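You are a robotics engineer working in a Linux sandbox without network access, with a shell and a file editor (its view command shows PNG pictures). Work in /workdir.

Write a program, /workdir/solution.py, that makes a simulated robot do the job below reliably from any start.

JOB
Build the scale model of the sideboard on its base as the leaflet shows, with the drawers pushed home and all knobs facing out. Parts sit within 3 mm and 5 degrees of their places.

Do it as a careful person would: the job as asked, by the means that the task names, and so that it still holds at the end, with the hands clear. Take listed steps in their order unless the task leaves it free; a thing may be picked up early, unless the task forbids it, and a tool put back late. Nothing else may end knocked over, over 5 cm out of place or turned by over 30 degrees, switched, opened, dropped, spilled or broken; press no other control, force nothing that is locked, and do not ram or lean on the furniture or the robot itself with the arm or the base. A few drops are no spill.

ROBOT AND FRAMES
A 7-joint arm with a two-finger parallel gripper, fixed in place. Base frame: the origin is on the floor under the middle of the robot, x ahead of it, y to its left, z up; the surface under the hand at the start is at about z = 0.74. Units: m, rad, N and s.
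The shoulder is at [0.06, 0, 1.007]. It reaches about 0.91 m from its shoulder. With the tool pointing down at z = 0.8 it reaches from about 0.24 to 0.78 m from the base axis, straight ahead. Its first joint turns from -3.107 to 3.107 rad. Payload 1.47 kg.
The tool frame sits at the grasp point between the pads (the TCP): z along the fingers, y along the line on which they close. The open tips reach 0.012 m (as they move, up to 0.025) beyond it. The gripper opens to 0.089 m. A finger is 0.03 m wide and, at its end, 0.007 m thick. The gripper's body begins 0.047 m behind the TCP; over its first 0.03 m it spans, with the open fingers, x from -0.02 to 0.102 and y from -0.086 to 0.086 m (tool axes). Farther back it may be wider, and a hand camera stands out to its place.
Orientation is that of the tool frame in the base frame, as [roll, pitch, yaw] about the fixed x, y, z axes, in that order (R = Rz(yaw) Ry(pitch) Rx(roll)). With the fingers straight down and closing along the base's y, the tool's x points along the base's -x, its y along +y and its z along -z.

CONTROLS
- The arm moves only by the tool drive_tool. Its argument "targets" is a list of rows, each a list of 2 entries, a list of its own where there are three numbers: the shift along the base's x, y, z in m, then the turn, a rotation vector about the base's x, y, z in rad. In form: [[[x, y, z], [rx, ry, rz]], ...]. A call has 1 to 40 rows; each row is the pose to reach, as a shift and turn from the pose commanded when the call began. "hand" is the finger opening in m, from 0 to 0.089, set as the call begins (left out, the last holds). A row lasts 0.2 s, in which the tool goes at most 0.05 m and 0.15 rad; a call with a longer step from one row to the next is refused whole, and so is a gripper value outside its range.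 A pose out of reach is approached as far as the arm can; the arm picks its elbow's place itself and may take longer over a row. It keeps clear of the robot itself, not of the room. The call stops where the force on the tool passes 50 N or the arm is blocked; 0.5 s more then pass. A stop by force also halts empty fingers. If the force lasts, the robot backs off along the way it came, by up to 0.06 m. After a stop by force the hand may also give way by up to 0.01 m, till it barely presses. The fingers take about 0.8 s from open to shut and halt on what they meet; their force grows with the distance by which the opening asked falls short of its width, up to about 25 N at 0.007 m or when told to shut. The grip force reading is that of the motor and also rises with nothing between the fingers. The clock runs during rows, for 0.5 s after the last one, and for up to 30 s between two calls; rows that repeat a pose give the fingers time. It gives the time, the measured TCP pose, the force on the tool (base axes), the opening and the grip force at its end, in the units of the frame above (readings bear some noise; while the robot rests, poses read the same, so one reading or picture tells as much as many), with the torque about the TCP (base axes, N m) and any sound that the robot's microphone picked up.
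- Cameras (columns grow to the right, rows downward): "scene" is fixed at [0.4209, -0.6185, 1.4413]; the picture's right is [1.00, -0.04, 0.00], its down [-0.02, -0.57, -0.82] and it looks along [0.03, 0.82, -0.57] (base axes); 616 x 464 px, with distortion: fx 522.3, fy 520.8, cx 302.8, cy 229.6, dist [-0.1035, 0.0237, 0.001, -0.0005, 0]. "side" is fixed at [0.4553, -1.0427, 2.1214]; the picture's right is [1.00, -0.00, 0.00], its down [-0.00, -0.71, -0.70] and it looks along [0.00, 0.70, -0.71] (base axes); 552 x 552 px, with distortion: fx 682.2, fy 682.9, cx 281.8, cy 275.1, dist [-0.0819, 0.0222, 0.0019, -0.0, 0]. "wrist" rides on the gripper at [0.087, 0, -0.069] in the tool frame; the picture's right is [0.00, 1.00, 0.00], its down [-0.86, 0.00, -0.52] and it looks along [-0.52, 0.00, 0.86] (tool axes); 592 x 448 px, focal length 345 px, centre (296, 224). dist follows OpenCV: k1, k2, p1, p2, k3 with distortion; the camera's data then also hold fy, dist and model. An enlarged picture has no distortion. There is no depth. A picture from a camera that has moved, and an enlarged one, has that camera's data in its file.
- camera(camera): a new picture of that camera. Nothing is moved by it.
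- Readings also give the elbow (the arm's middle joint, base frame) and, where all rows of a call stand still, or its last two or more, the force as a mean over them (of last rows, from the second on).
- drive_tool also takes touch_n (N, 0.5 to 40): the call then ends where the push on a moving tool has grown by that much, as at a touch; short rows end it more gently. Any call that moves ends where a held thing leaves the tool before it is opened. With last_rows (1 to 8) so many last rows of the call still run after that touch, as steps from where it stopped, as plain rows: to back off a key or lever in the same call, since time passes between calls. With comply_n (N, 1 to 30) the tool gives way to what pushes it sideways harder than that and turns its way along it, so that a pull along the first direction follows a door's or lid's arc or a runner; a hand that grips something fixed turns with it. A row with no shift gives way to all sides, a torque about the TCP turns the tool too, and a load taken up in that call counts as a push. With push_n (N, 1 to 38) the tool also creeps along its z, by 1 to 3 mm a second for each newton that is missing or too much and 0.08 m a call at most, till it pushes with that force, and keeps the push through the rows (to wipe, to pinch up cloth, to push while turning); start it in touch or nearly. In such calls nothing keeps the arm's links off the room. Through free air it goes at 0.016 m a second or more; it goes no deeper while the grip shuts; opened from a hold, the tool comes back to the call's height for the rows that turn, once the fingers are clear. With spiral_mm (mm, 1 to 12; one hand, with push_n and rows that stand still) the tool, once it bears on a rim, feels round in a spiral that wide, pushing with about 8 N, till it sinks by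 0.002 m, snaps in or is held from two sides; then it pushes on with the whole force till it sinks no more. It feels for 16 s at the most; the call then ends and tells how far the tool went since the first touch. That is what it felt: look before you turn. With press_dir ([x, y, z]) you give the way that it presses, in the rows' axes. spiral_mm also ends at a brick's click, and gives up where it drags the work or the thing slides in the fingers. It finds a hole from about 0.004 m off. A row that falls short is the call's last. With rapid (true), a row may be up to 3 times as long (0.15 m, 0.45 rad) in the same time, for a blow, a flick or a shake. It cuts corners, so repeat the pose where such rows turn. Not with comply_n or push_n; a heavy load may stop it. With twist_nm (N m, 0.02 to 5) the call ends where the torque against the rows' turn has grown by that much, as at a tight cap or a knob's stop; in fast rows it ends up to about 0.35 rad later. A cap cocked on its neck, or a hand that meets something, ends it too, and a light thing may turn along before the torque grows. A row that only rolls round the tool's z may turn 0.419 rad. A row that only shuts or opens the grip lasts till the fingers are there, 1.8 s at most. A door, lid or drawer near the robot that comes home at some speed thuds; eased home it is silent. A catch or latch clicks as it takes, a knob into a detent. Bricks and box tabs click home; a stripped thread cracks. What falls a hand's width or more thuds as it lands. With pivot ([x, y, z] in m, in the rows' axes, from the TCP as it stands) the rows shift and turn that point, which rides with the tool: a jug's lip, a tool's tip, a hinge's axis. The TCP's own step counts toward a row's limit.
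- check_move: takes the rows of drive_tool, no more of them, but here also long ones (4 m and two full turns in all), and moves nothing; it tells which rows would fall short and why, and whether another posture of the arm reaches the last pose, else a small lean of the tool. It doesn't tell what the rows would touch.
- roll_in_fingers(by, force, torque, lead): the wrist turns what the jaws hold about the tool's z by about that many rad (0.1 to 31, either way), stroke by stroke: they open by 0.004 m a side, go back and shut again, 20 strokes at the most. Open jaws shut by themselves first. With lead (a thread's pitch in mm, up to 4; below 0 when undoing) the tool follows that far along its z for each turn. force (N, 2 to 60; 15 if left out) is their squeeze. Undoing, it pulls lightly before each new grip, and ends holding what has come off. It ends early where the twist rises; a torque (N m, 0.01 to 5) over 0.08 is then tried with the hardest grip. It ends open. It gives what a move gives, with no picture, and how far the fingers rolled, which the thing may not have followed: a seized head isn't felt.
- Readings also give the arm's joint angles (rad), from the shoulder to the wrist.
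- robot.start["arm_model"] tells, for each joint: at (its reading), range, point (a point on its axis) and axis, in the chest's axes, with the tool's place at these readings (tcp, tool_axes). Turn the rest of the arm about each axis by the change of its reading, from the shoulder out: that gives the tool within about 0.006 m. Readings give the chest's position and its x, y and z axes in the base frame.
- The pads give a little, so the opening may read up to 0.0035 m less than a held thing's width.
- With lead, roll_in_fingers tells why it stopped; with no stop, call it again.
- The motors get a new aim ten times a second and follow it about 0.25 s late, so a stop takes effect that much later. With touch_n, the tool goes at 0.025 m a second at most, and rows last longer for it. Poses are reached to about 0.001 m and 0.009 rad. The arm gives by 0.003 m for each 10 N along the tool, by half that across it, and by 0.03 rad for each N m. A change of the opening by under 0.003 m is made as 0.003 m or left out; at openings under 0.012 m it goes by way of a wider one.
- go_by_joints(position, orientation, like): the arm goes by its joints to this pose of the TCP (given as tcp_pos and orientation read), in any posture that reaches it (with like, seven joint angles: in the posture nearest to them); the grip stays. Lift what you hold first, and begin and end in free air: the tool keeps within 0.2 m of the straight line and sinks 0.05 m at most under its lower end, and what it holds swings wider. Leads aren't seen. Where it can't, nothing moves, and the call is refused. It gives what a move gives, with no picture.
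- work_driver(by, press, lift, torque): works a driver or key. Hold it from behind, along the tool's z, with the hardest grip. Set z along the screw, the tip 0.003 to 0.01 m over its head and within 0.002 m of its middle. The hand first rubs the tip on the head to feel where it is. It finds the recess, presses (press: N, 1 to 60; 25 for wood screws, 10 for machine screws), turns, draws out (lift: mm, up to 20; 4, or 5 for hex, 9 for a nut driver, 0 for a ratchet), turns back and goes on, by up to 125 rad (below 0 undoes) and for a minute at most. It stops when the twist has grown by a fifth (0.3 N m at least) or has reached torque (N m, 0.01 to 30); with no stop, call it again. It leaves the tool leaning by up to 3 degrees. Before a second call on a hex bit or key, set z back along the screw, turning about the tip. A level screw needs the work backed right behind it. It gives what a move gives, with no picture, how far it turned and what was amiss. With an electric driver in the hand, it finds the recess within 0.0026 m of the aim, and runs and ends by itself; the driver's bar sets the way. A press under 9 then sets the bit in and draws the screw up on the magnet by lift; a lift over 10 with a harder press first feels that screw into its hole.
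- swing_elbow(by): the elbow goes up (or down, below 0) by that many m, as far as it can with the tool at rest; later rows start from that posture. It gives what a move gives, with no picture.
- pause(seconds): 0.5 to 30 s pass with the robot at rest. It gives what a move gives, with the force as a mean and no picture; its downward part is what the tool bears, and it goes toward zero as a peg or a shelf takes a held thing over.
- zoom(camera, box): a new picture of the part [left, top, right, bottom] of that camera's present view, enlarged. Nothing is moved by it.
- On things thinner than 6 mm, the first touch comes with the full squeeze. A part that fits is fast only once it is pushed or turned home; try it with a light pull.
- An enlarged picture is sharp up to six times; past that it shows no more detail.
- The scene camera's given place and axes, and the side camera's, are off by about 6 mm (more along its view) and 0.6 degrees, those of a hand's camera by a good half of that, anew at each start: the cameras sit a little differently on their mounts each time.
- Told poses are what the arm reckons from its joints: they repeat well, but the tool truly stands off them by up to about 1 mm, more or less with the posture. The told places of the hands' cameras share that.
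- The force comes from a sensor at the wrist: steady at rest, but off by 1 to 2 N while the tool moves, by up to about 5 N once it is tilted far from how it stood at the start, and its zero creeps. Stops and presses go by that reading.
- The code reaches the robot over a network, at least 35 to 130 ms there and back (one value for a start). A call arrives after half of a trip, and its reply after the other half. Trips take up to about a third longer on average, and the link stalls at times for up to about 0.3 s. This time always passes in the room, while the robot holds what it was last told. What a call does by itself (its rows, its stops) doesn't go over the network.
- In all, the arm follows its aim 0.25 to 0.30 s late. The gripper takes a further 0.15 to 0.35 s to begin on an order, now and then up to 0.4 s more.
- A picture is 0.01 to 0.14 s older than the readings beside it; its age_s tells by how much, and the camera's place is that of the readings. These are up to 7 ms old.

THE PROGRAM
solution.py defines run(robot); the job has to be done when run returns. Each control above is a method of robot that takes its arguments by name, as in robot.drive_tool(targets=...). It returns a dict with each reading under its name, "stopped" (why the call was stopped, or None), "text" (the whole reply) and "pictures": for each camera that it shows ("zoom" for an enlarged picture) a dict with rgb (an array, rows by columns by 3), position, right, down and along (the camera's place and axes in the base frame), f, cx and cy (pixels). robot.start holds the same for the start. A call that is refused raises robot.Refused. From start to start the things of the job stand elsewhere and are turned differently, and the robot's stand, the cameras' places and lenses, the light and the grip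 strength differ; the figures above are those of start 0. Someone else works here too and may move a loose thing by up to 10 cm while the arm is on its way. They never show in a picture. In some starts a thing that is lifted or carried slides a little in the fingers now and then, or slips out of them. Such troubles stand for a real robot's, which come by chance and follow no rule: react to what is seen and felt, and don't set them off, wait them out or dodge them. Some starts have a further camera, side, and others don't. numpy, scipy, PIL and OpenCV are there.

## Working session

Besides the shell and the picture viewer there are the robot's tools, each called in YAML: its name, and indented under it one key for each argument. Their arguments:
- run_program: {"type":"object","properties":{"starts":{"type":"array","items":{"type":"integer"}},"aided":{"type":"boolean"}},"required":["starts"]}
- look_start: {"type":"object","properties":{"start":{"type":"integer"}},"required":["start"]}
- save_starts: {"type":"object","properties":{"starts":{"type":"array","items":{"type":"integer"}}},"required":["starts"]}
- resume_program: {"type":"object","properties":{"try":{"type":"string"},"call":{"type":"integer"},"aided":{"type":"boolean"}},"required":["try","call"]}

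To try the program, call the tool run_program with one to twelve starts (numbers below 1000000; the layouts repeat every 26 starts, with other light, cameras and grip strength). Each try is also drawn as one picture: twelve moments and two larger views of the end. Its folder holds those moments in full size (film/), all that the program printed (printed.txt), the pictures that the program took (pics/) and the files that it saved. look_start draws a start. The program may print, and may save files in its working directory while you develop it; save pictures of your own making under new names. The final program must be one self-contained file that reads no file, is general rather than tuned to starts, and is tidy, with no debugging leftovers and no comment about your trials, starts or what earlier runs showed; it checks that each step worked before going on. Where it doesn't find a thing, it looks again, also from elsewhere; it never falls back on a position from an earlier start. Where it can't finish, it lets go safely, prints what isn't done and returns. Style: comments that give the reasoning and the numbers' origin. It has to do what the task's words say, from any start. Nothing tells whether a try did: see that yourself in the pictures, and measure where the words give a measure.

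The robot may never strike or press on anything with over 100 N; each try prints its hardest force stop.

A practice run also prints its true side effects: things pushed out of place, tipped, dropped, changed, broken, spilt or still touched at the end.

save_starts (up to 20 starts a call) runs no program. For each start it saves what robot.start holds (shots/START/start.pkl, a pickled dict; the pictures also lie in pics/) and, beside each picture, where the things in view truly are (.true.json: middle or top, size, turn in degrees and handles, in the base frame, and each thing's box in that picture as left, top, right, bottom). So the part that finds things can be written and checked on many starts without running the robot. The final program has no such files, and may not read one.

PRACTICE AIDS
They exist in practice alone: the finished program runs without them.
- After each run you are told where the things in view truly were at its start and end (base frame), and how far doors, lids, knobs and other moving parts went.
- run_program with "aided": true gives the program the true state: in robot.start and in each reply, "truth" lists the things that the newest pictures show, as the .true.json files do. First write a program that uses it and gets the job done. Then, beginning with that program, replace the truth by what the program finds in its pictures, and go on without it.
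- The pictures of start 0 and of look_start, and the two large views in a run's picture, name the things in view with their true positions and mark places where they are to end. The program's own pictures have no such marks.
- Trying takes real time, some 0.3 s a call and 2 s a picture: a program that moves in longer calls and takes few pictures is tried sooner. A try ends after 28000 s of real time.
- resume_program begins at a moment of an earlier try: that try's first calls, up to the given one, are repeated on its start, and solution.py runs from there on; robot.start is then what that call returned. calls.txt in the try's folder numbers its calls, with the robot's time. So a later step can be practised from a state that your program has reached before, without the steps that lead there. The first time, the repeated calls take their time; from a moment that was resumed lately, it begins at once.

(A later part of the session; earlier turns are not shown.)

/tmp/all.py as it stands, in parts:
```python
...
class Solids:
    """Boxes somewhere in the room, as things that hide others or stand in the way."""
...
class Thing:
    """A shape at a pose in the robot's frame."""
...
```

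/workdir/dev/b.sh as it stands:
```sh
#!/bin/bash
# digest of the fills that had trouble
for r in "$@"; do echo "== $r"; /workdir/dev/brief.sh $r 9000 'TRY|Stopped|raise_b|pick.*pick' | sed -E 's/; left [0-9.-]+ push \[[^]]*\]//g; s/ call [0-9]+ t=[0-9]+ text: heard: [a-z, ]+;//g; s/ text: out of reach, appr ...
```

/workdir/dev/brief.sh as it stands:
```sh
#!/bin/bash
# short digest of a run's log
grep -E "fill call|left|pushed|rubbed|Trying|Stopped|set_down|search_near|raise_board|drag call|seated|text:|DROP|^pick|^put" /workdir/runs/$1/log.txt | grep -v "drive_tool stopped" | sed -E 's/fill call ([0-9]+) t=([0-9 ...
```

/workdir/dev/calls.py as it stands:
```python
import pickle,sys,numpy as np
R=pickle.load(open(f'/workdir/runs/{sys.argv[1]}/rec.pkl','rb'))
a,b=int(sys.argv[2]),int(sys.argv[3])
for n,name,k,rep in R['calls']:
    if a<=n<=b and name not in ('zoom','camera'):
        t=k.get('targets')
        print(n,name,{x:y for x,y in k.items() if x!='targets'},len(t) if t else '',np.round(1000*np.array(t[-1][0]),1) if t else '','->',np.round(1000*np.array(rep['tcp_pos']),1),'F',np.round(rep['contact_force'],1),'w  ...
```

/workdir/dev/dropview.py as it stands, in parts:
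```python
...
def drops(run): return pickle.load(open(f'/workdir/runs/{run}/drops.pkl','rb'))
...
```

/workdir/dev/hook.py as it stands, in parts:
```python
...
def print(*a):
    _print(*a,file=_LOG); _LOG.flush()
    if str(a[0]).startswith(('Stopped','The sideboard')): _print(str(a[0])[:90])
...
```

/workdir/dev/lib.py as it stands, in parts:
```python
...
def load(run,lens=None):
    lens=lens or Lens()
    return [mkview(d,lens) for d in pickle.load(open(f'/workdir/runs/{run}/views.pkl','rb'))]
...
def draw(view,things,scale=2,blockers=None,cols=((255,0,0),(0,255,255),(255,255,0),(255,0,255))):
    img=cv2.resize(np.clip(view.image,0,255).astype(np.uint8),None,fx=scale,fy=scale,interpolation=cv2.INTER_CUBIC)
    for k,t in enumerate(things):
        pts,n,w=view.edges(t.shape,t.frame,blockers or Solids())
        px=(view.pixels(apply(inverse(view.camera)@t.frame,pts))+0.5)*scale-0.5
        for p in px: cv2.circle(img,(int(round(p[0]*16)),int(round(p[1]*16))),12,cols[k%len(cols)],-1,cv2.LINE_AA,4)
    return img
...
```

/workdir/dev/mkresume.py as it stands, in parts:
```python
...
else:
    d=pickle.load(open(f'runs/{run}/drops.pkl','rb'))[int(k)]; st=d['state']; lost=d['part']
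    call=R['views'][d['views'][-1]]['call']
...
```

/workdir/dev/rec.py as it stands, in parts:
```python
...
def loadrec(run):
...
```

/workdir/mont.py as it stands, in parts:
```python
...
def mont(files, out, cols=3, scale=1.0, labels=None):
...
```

```bash
cd /workdir; sed -i 's#s/; left \[0-9.-\]+ push \\\[\[^\]\]\*\\\]//g;#s/; left [0-9.-]+ push \\[[^]]*\\]//g; s/; left [0-9.-]+ short \\[[^]]*\\]/;L/g; s/(;L)+/;L/g; s/(;seat [0-9./ a-z-]+)+/;seat/g;#' dev/b.sh; W=700 dev/b.sh 038_start134 038_start135 038_start136 038_start137 038_start138 038_start140
```

```text
== 038_start134
[324] narrow backboard:;DROP 8;set_down@333 ; found@149 False; found@172 False; found@195 False; found@218 False
[490] narrow backboard:;TRY: the narrow backboard is not where it was.; found@230 False; found@253 False; found@276 False; found@299 False
[653] wide shelf:;seat;TRY: the wide shelf is not in its place.; found@321 False; found@344 False; found@367 False; found@390 False
[818] narrow backboard:;TRY: the narrow backboard is not where it was.; found@402 False; found@425 False; found@448 False; found@471 False
[979] narrow backboard:;TRY: the narrow backboard is not where it was.; found@482 False; found@505 False; found@528 False; found@551 False
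[1140] wide shelf:;seat;TRY: the wide shelf is not in its place.; found@573 False; found@596 False; found@619 False; found@642 False
[1305] narrow backboard:;TRY: the narrow backboard is not where it was.; found@653 False; found@676 False; found@699 False; found@722 False
[1464] narrow backboard:;pick@1466 tilt 1 c0.00 w 4 d 16;TRY: the fingers did not close on the narrow backboard.; found@733 False; found@756 False; found@779 False; found@802 False;Stopped: step 5 of the leaflet cannot be finished.
== 038_start135
[383] wide backboard:;DROP 1;set_down@393 ; found@165 433 -280 805;pick@422 tilt 167 c1.00 w 4 d 6;put;L;seat
[481] narrow backboard:;DROP 7;set_down@490 ; found@208 383 -216 763;DROP 2;set_down@525 ; found@222 387 -284 792;pick@552 tilt 2 c0.00 w 4 d 16;put;L;seat
[585] narrow backboard:;TRY: no narrow backboard ...; found@251 383 -215 763;TRY: no narrow backboard ...; found@264 383 -215 763
[634] narrow backboard:;TRY: no narrow backboard ...; found@280 382 -215 763;TRY: no narrow backboard ...; found@293 383 -215 763
[684] narrow backboard:;TRY: no narrow backboard ...; found@309 383 -215 763;TRY: no narrow backboard ...; found@322 383 -215 763;Stopped: step 5 of the leaflet cannot be finished.
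== 038_start136
[309] wide backboard:;DROP 5;set_down@319 ; found@145 657 232 758;drag@346 wide backboard by [21. 21. 0.] turn 0;TRY: the wide backboard is not where it was.; found@160 657 232 758;drag@378 wide backboard by [21. 21. 0.] turn 0;raise_board@386 flat True tilt 1;pick@390 tilt 90 c2.40 w 4 d 16;TRY: the fingers did not close on the wide backboard.; found@176 656 267 742;raise_board@419 flat True tilt 0;pick@423 tilt 90 c2.40 w 4 d 16;TRY: the fingers did not close on the wide backboard.; found@190 653 270 742;raise_board@451 flat True tilt 1;pick@455 tilt 90 c2.40 w 4 d 16;TRY: the fingers did not close on the wide backboard.; found@204 650 272 742;raise_board@484 flat True tilt 0;pick@488 tilt
[571] narrow backboard:;DROP 5;set_down@580 ; found@256 619 190 767;drag@608 narrow backboard by [121. -0. -0.] turn 0;TRY: the narrow backboard is not where it was.; found@271 667 205 762;raise_board@642 flat False tilt 24;pick@645 tilt 45 c0.40 w 4 d 16;put;L;seat
[694] wide backboard:;raise_board@696 flat True tilt 1;pick@700 tilt 90 c4.25 w 4 d 16;TRY: the fingers did not close on the wide backboard.; found@313 642 282 742;raise_board@727 flat True tilt 0;pick@731 tilt 90 c4.25 w 4 d 16;TRY: the fingers did not close on the wide backboard.; found@327 639 286 742;raise_board@760 flat True tilt 0;pick@764 tilt 90 c2.00 w 4 d 16;TRY: the fingers did not close on the wide backboard.; found@341 636 290 742;raise_board@794 flat True tilt 1;pick@798 tilt 91 c2.00 w 4 d 16;TRY: the fingers did not close on the wide backboard.; found@355 633 293 742;raise_board@825 flat True tilt 0;pick@829 tilt 90 c2.00 w 4 d 16;TRY: the fingers did not close on the wide ba
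[860] wide backboard:;raise_board@862 flat True tilt 0;pick@866 tilt 90 c2.00 w 4 d 16;TRY: the fingers did not close on the wide backboard.; found@386 627 300 742;raise_board@893 flat True tilt 0;pick@897 tilt 90 c2.90 w 4 d 16;TRY: the fingers did not close on the wide backboard.; found@400 624 303 742;raise_board@927 flat True tilt 0;pick@931 tilt 90 c2.40 w 4 d 16;TRY: the fingers did not close on the wide backboard.; found@414 622 306 742;drag@958 wide backboard by [65. 0. -0.] turn 0;raise_board@964 flat True tilt 0;pick@968 tilt 90 c2.40 w 4 d 16;TRY: the fingers did not close on the wide backboard.; found@429 656 341 742;raise_board@997 flat True tilt 1;pick@1001 tilt 89 c2.40 w 4 d 
== 038_start137
[282] wide backboard:;DROP 5;set_down@292 ; found@138 779 76 756;pick@319 tilt 2 c0.00 w 4 d 16;put;L;seat
[340] wide backboard:;TRY: no wide backboard ...; found@161 779 77 756;TRY: no wide backboard ...; found@174 779 76 756
[388] narrow backboard:;DROP 7;set_down@398 ; found@188 619 54 777;pick@425 tilt 34 c4.25 w 4 d 16;put;L;pick@449 tilt 0 c0.00 w 4 d 16;put;L;seat
[534] wide backboard:;TRY: no wide backboard ...; found@251 779 77 755;TRY: no wide backboard ...; found@264 779 77 755
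[586] wide backboard:;TRY: no wide backboard ...; found@280 779 77 755;TRY: no wide backboard ...; found@293 779 77 755;Stopped: step 5 of the leaflet cannot be finished.
== 038_start138
[278] wide backboard:;DROP 3;set_down@288 ; found@135 716 106 809;TRY: the wide backboard is not where it was.; found@149 716 106 809;pick@340 tilt 11 c1.00 w 4 d 6;put;L;seat
[431] narrow backboard:;DROP 3;set_down@441 ; found@208 648 57 792;pick@468 tilt 2 c0.00 w 4 d 16;put;L;seat
[535] drawer:;pick@538 tilt 0 c0.90 w 5 d 12 left -inf short [-0.1 0.2 0.3];pick@558 tilt 0 c0.00 w 5 d 12;put;L; pushed -0.6 True;seat
[583] drawer:;pick@585 tilt 0 c3.25 w 3 d 15;put; call 591 t=1031 joint 1; call 592 t=1032 joint 1; left -inf short [ 0. -0. 1.7];pick@607 tilt 0 c0.00 w 5 d 12;put;L;seat
[633] door:;DROP 0;set_down@641 ; found@291 661 60 767;pick@670 tilt 90 c2.00 w 8 d 7 left -inf short [0.1 0.1 0.6];raise_board@688 flat True tilt 0;TRY: the fingers met something on their way to the door.; found@312 73 597 742;raise_board@716 flat True tilt 0;pick@720 tilt 25 c0.00 w 4 d 16;TRY: the fingers did not close on the door.; found@326 117 598 742;raise_board@747 flat True tilt 0;pick@751 tilt 25 c0.00 w 4 d 16;TRY: the fingers did not close on the door.; found@340 122 598 742;raise_board@778 flat True tilt 0;pick@782 tilt 25 c0.00 w 4 d 16;TRY: the fingers did not close on the door.; found@354 128 597 742;raise_board@809 flat True tilt 0;pick@813 tilt 25 c0.00 w 4 d 16;TRY: the fi
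[871] door:;raise_board@873 flat True tilt 0;pick@877 tilt 25 c0.00 w 4 d 16;TRY: the fingers did not close on the door.; found@396 145 591 742;pick@905 tilt 90 c3.50 w 8 d 7;put;L;seat
[941] door:;DROP 3;set_down@951 ; found@429 662 -182 746;raise_board@981 flat True tilt 6;pick@985 tilt 25 c0.00 w 4 d 16;TRY: the fingers did not close on the door.; found@443 540 -108 754;TRY: the door is not where it was.; found@457 540 -108 746;TRY: no door ...; found@470 540 -108 746;TRY: no door ...; found@483 540 -108 746
[1085] door:;TRY: no door ...; found@499 540 -108 746;TRY: no door ...; found@512 540 -108 746;Stopped: step 7 of the leaflet cannot be finished.
== 038_start140
[280] wide backboard:;DROP 4;set_down@290 ; found@132 644 178 793;pick@317 tilt 2 c0.00 w 4 d 16;put;L;seat
[352] wide backboard:;DROP 1;set_down@361 ; found@165 613 153 793;pick@388 tilt 0 c0.00 w 4 d 16;put;L;seat
[419] narrow backboard:;DROP 5;set_down@428 ; found@195 475 208 753;DROP 6;set_down@462 ; found@209 614 155 767;drag@490 narrow backboard by [85. 85. 0.] turn 0;TRY: the narrow backboard is not where it was.; found@224 659 190 765;drag@523 narrow backboard by [66. -1. 0.] turn 0;TRY: the narrow backboard is not where it was.; found@239 670 192 761;drag@555 narrow backboard by [32. 32. 0.] turn 0;TRY: the narrow backboard is not where it was.; found@254 669 192 761;drag@585 narrow backboard by [32. 32. -0.] turn 0;TRY: the narrow backboard is not where it was.; found@269 670 192 761;drag@615 narrow backboard by [32. 32. 0.] turn 0;TRY: the narrow backboard is not where it was.; found@284 670 
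[643] narrow backboard:;drag@646 narrow backboard by [32. 32. 0.] turn 0;TRY: the narrow backboard is not where it was.; found@299 670 192 761;drag@677 narrow backboard by [32. 31. 0.] turn 0;TRY: the narrow backboard is not where it was.; found@314 670 193 761;drag@709 narrow backboard by [32. 32. 0.] turn 0;TRY: the narrow backboard is not where it was.; found@329 670 193 761;drag@739 narrow backboard by [32. 32. -0.] turn 0;TRY: the narrow backboard is not where it was.; found@344 669 193 761;drag@769 narrow backboard by [32. 31. 0.] turn 0;TRY: the narrow backboard is not where it was.; found@359 670 193 761
[801] narrow backboard:;drag@804 narrow backboard by [29. 32. 0.] turn 1;TRY: the narrow backboard is not where it was.; found@377 670 193 761;drag@835 narrow backboard by [32. 32. -0.] turn 0;TRY: the narrow backboard is not where it was.; found@392 670 193 761;drag@867 narrow backboard by [32. 32. -0.] turn 0;TRY: the narrow backboard is not where it was.; found@407 671 194 761;drag@898 narrow backboard by [45. 0. 0.] turn 0;TRY: the narrow backboard is not where it was.; found@422 673 195 760;drag@928 narrow backboard by [45. -0. 0.] turn 0;TRY: the narrow backboard is not where it was.; found@437 673 196 760
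[956] narrow backboard:;drag@958 narrow backboard by [32. 32. 0.] turn 0;TRY: the narrow backboard is not where it was.; found@452 673 196 760;drag@989 narrow backboard by [32. 31. 0.] turn 0;TRY: the narrow backboard is not where it was.; found@467 674 197 760;drag@1020 narrow backboard by [31. 32. 0.] turn 0;TRY: the narrow backboard is not where it was.; found@482 674 197 760;drag@1051 narrow backboard by [32. 31. 0.] turn 0;TRY: the narrow backboard is not where it was.; found@497 674 197 760;drag@1083 narrow backboard by [32. 32. 0.] turn 0;TRY: the narrow backboard is not where it was.; found@512 674 197 760
[1117] narrow backboard:;drag@1119 narrow backboard by [33. 32. 0.] turn 0;TRY: the narrow backboard is not where it was.; found@530 673 197 760;drag@1150 narrow backboard by [32. 32. 0.] turn 0;TRY: the narrow backboard is not where it was.; found@545 673 197 760;drag@1181 narrow backboard by [32. 32. -0.] turn 0;TRY: the narrow backboard is not where it was.; found@560 674 197 760;drag@1213 narrow backboard by [32. 32. -0.] turn 0;TRY: the narrow backboard is not where it was.; found@575 674 199 760;drag@1243 narrow backboard by [32. 32. 0.] turn 0;TRY: the narrow backboard is not where it was.; found@590 674 198 760
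[1271] narrow backboard:;drag@1275 narrow backboard by [32. 31. 0.] turn 0;TRY: the narrow backboard is not where it was.; found@605 673 199 760;drag@1309 narrow backboard by [32. 32. 0.] turn 0;TRY: the narrow backboard is not where it was.; found@620 674 199 759;drag@1340 narrow backboard by [32. 32. 0.] turn 0;TRY: the narrow backboard is not where it was.; found@635 674 200 759;drag@1371 narrow backboard by [32. 32. 0.] turn 0;TRY: the narrow backboard is not where it was.; found@650 674 200 759;drag@1404 narrow backboard by [32. 32. 0.] turn 0;TRY: the narrow backboard is not where it was.; found@665 673 199 760;Stopped: step 5 of the leaflet cannot be finished.
```

```bash
cd /workdir && grep -c . runs/038_start136/log.txt; dev/py - <<'E'
import pickle
for r in (135,136,137,138,140):
    D=pickle.load(open(f'runs/038_start{r}/drops.pkl','rb'))
    print(r,[(k,d['views'][0]) for k,d in enumerate(D)][:16])
E
```

```text
1132
135 [(0, 165), (1, 208), (2, 222), (3, 251), (4, 264), (5, 280), (6, 293), (7, 309), (8, 322)]
136 [(0, 145), (1, 160), (2, 176), (3, 190), (4, 204), (5, 218), (6, 232), (7, 256), (8, 271), (9, 313), (10, 327), (11, 341), (12, 355), (13, 369), (14, 386), (15, 400)]
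137 [(0, 138), (1, 161), (2, 174), (3, 188), (4, 251), (5, 264), (6, 280), (7, 293)]
138 [(0, 135), (1, 149), (2, 208), (3, 291), (4, 312), (5, 326), (6, 340), (7, 354), (8, 368), (9, 382), (10, 396), (11, 429), (12, 443), (13, 457), (14, 470), (15, 483)]
140 [(0, 132), (1, 165), (2, 195), (3, 209), (4, 224), (5, 239), (6, 254), (7, 269), (8, 284), (9, 299), (10, 314), (11, 329), (12, 344), (13, 359), (14, 377), (15, 392)]
```

```bash
cd /workdir && cat > dev/seedrop.py <<'E'
# RUN:k ... -> scene view and a wrist view of each search, with the found pose drawn
from dev.rec import *
ims=[]
for a in sys.argv[1:]:
    run,k=a.split(':'); V,rec,R=loadrec(run); d=pickle.load(open(f'runs/{run}/drops.pkl','rb'))[int(k)]
    name=d['state']['parts'][d['part']][0]; shape=globals()[name].shape; f=d.get('found')
    vs=[V[i] for i in d['views']]; wr=[v for v in vs if R['views'][v.number]['lens']==0]
    for v in (wr[len(wr)//2],):
        im=draw(v,[Thing(shape,f)] if f is not None else [],1,Solids()); im=cv2.resize(im,(592,448)); cv2.putText(im,a,(3,14),0,0.5,(255,255,0),1); ims.append(im)
mont(ims,'v/b.png',3 if len(ims)!=4 else 2,1.0)
E
dev/py -m dev.seedrop 038_start135:3 038_start136:2 038_start137:1 038_start138:11 038_start138:13 038_start140:2 038_start140:3 038_start140:6 038_start138:5; dev/py -m dev.mapdrop 038_start135:3 038_start136:2 038_start137:1 038_start138:11 038_start138:13 038_start140:2 038_start140:3 038_start140:6 038_start138:5
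```

```text
(no output)
```

View /workdir/v/b.png

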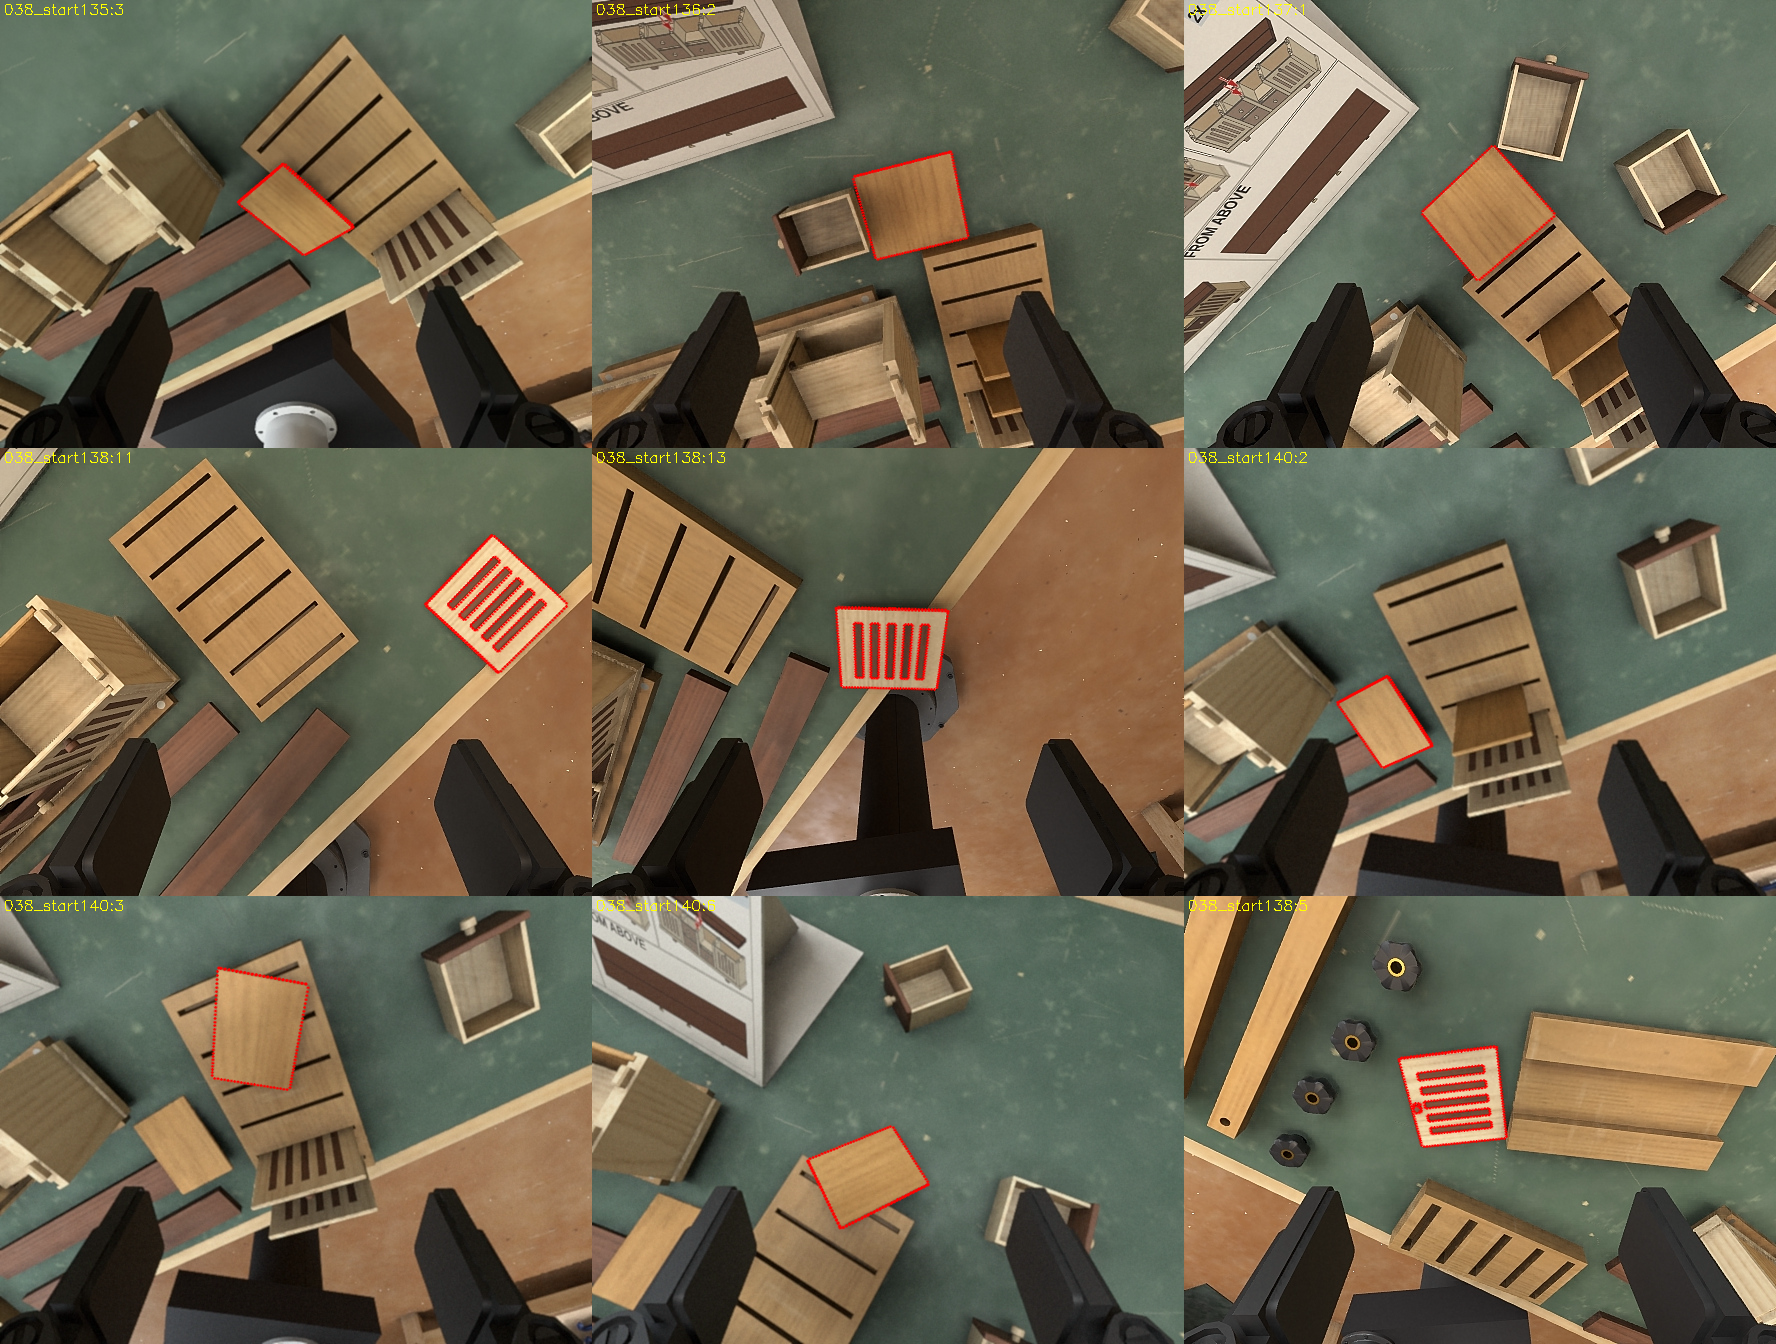

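View /workdir/v/a.png

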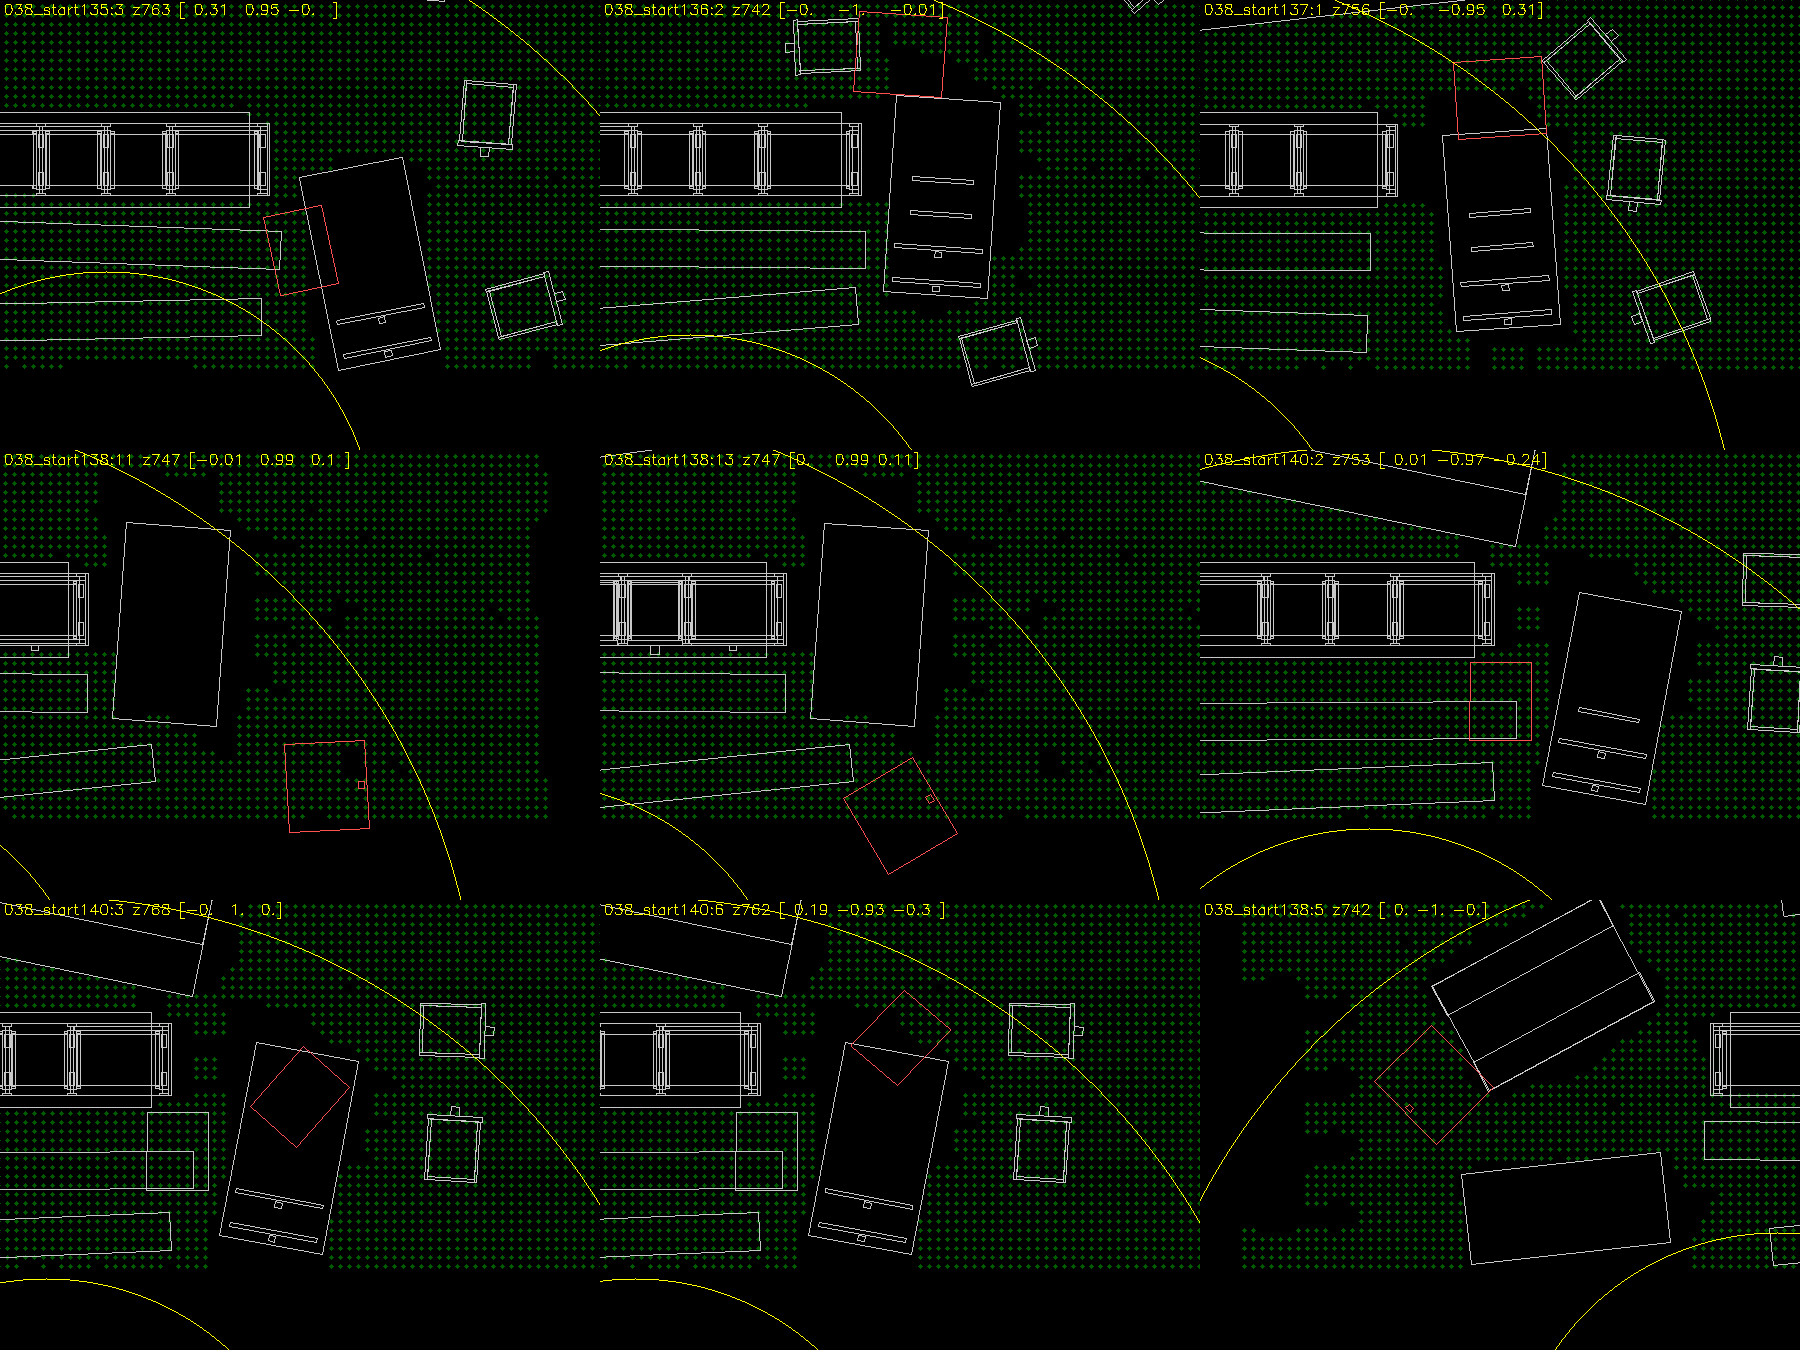

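```bash
cd /workdir && cat dev/exp3.py dev/cfg_exp3.py; ls shots | head -3; python3 - <<'E'
import json,glob
for f in sorted(glob.glob('shots/*/pics/*scene*.true.json'))[:2]+sorted(glob.glob('shots/*/*scene*.true.json'))[:2]:
    d=json.load(open(f)); L=d if isinstance(d,list) else d.get('things',d)
    for t in L:
        if 'back' in str(t) or 'door' in str(t): print(str(t)[:200])
    print()
E
dev/py dev/calls.py 038_start140 555 562;  dev/py dev/calls.py 038_start136 346 352
```

```text
# ---- dev: lays boards down and raises them again
def _run(robot):
    arm = Arm(robot); bench = Bench(arm); arm.unfold(); bench.survey(); b = Builder(arm, bench); P=b.planner
    rng=np.random.default_rng(int(abs(bench.base.frame[0,3]))+_SEED)
    far=Place(DOOR,pose((0,0,0)),-Z,10)
    def say(*a): _print(*a); print('SAY',*a)
    def take(part):
        obs=bench.obstacles(part); slides=functools.cache(P.slide_to_stop); best=(np.inf,None,None)
        for g in part.kind.grasps:
            if g.cost>best[0] or g.width!=4: continue
            e,r=P.effort(part.frame@g.tool,(g.width,g.opening),obs),None
            if e==np.inf: e,r=P.raising(part,g,obs,slides)
            if e+g.cost<best[0]: best=(e+g.cost,g,r)
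        if best[1] is None: say('  no way'); return None
        c,g,r=best
        if not b.come_over(Move(part,g,far,None,0,r)): return take(part)
        if r:
            r=P.raising(part,g,bench.obstacles(part),P.slide_to_stop)[1]
            if r is None: say('  gone'); return None
            s=P.slide_to_stop(part,part.frame[:3,:3]@g.up,g.lever)
            say('  raise flat',r.flat,'L',g.lever,'slide %.0f cost %.1f'%s,'c %.1f'%c,np.round(arm.joints.polar(r.start)),'call',robot.n,'pic',len(_VIEWS))
            follow=arm.follow
            def staged(path,**o):
                if len(path)<8 or o: return follow(path,**o)
                n=len(path); cuts=[0,n-43,n-30,n-21,n-9,n-5,n] if r.flat else [0,4,n-4,n]; f0=arm.force; fs=[]
                for i,j in zip(cuts,cuts[1:]):
                    if j>max(i,0):
                        s=follow(path[max(i,0):j]); fs.append(np.round(arm.force-f0,1).tolist())
                        if _PICS: bench.watch(np.r_[r.end[None,:3,3],r.frame[None,:3,3]-45*Z],55)
                        if s: return s
                print('   F',fs)
            arm.follow=staged
            try: b.raise_board(part,r)
            finally: arm.follow=follow
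        b.pick(part,g,far)
        return True
    def lay(part,level):
        obs=bench.obstacles(part); things=solids_of(bench.things(part))
        held=b.held; up_p=b.grasp.up
        for _ in range(3000):
            spot=np.r_[bench.green[rng.integers(len(bench.green))],0]; yaw=rng.uniform(0,360); up=spin(Z,yaw)[:3,0]; z=TABLE
            if level=='base': spot=apply(bench.base.frame,(rng.uniform(-120,120),rng.choice([-1,1])*22,0))*(1,1,0); z=BASE_TOP; up=bench.base.frame[:3,1]*np.sign((spot-bench.base.frame[:3,3])@bench.base.frame[:3,1])
            if level=='plank':
                pl=[p for p in bench.parts if p.kind is PLANK][rng.integers(2)]; up=pl.frame[:3,1]*rng.choice([-1,1]); spot=(apply(pl.frame,(rng.uniform(-150,150),0,0))-up*rng.uniform(15,40))*(1,1,0); up=spin(Z,rng.uniform(-20,20))[:3,:3]@up
            if not 330<np.linalg.norm(spot[:2]-(60,0))<690 or bench.inside(spot)<70: continue
            flat=Solids.of([block(112,112,(z+1+11*(level=='plank'),z+30))]).at(pose(spot)@spin(Z,heading(up)))
            if flat.gap(things)<0: continue
            L=abs(part.kind.size@up_p); d=spin(np.cross(Z,up),35)[:3,:3]@Z; foot=spot-up*L/2+(z+3)*Z
            for sgn in rng.permutation([-1,1]):
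                n=np.cross(d,np.cross(Z,up))*sgn
                F=np.eye(4); F[:3,:3]=np.c_[d,n,np.cross(d,n)]@np.c_[up_p,Y,np.cross(up_p,Y)].T; F[:3,3]=foot+d*L/2
                t=F@inverse(held)
                if P.effort(t,(4,40),obs)<1 and P.effort(shifted(t,40*d),(40,),obs)<1 and part.shape.solids.at(F).gap(things)>1: break
            else: continue
            arm.travel(shifted(t,40*Z),obs,part.shape.solids.at(held)); arm.go(t,10); arm.grip(24); arm.go(shifted(arm.aim,35*d),10); arm.go(shifted(arm.aim,40*Z)); b.part=None
            part.frame=turned(F,foot,np.cross(Z,up),55); part.frame[2,3]=z+2
            return True
        return False
    def see(part):
        mid=np.r_[part.frame[:2,3],TABLE+30]
        vs=[bench.look_at(mid,280,rolls=(r,0),slants=(15,0,31)) for r in (60,-60)]+bench.watch(mid,120)
        for h in bench.holders:
            if np.linalg.norm(h.frame[:3,3]-mid)<200: bench.follow_holder(vs,h,part)
        bench.remeasure(vs,mid,part,part)
        if not bench.recognise(vs,part,bench.flat_guesses(Plan(vs,pose(mid),(-160,160),(-160,160)),part.kind)): bench.find_again(part,mid)
        _STATES.append(_state(bench))
        say(part.kind.name[:6],part.frame[:3,3].round(),'tilt %.0f'%np.degrees(np.arccos(abs(part.frame[2,1]))),'face',round(part.frame[2,1]),'state',len(_STATES)-1)
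    for kind,levels in _TRIALS:
        kind=globals()[kind]
        part=[p for p in bench.parts if p.kind is kind and not p.strayed][0]
        try:
            take(part)
            for level in levels:
                if not lay(part,level): say('cannot lay',level); continue
                see(part); part.strayed=True
                for k in range(3):
                    try:
                        if take(part): say('  OK w %.1f'%arm.opening); break
                        way=spin(Z,rng.uniform(0,360))[:3,0]
                        d=next(filter(None,(P.drag_to(part,50*spin(Z,a)[:3,:3]@way) for a in range(0,360,30))),None)
                        if d is None: break
                        b.come_over(d); p0=part.frame; b.carry_out(d,far); see(part); say('  drag wanted',(d.end-p0)[:2,3].round(),'got',(part.frame-p0)[:2,3].round())
                    except Trouble as t:
                        say('  FAIL',t); b.part=None; arm.go(shifted(arm.aim,50*Z),15); see(part)
                if not b.part: break
            if b.part:
                b.origin=Place(kind,pose((0,0,0)),-Z,18); lay(part,'bench'); see(part)
        except Trouble as t: say('ABORT',t); b.part=None; arm.rise(TABLE+250)
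_SEED=1; _PICS=1; _TRIALS=[('WIDE_BOARD',['bench','bench','base']),('NARROW_BOARD',['bench','plank'])]
0
1
10
{'name': 'wide model backboard', 'centre': [0.622, 0.127, 0.793], 'size': [0.098, 0.004, 0.089], 'yaw': -47.0, 'tilt': 0, 'foot_top_z': [0.748, 0.837], 'box': [378, 256, 423, 310]}
{'name': 'narrow model backboard', 'centre': [0.566, 0.076, 0.793], 'size': [0.068, 0.004, 0.089], 'yaw': -47.0, 'tilt': 0, 'foot_top_z': [0.748, 0.837], 'box': [358, 278, 390, 327]}
{'name': 'narrow model backboard', 'centre': [0.594, 0.101, 0.793], 'size': [0.068, 0.004, 0.089], 'yaw': -47.0, 'tilt': 0, 'foot_top_z': [0.748, 0.837], 'box': [371, 268, 403, 316]}
{'name': 'wide model backboard', 'centre': [0.65, 0.153, 0.793], 'size': [0.098, 0.004, 0.089], 'yaw': -47.0, 'tilt': 0, 'foot_top_z': [0.748, 0.837], 'box': [390, 248, 435, 300]}

{'name': 'wide model backboard', 'centre': [0.637, 0.251, 0.793], 'size': [0.098, 0.004, 0.089], 'yaw': -37.0, 'tilt': 0, 'foot_top_z': [0.748, 0.837], 'box': [360, 262, 386, 312]}
{'name': 'narrow model backboard', 'centre': [0.591, 0.19, 0.793], 'size': [0.068, 0.004, 0.089], 'yaw': -37.0, 'tilt': 0, 'foot_top_z': [0.748, 0.837], 'box': [335, 275, 353, 318]}
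{'name': 'narrow model backboard', 'centre': [0.614, 0.22, 0.793], 'size': [0.068, 0.004, 0.089], 'yaw': -37.0, 'tilt': 0, 'foot_top_z': [0.748, 0.837], 'box': [349, 270, 367, 313]}
{'name': 'wide model backboard', 'centre': [0.659, 0.281, 0.793], 'size': [0.098, 0.004, 0.089], 'yaw': -37.0, 'tilt': 0, 'foot_top_z': [0.748, 0.837], 'box': [374, 258, 401, 307]}

556 drive_tool {} 2 [ -0.   -0.2 -33.9] -> [671.  191.7 798.7] F [ 0.1 -0.3 -0.3] w 0.0 g 19.2 
557 drive_tool {'touch_n': 4.0} 7 [ 0.  0. -9.] -> [671.6 191.9 792.4] F [-0.5 -0.4  2.7] w 0.0 g 19.3 
558 drive_tool {'push_n': 6.0, 'press_dir': [0, 0, -1]} 13 [32.  31.8  0. ] -> [703.1 223.6 775.6] F [-0.6 -0.9  4.3] w 0.0 g 19.7 
559 drive_tool {} 2 [ 0.  0. 25.] -> [702.9 223.6 798.9] F [ 0.  -0.5 -0.5] w 0.0 g 19.5 
560 drive_tool {'hand': 0.08} 16 [-0.   0.3 -2.4] -> [702.9 223.8 796.1] F [ 0.2 -0.3 -0.4] w 79.4 g 0.1 
347 drive_tool {} 2 [  0.3  -0.2 -34.1] -> [656.6 232.4 793.7] F [ 0.6 -0.9  0.9] w 0.0 g 16.8 
348 drive_tool {'touch_n': 4.0} 7 [ 0.  0. -9.] -> [657.6 232.9 786.7] F [ 0.7 -0.7  1.7] w 0.0 g 16.5 stopped in row 7: the force on the tool changed by
349 drive_tool {'push_n': 6.0, 'press_dir': [0, 0, -1]} 10 [21.2 21.3  0. ] -> [678.7 254.7 776.9] F [ 0.5 -0.8  0.8] w 0.0 g 16.7 
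350 drive_tool {} 2 [ 0.  0. 25.] -> [678.9 254.  802.4] F [ 0.3 -0.8  1.2] w 0.0 g 17.0 
351 drive_tool {'hand': 0.025} 18 [ 43.2 -53.5  16.1] -> [721.6 201.  818. ] F [ 0.4 -0.4  1. ] w 24.8 g 0.0 
```

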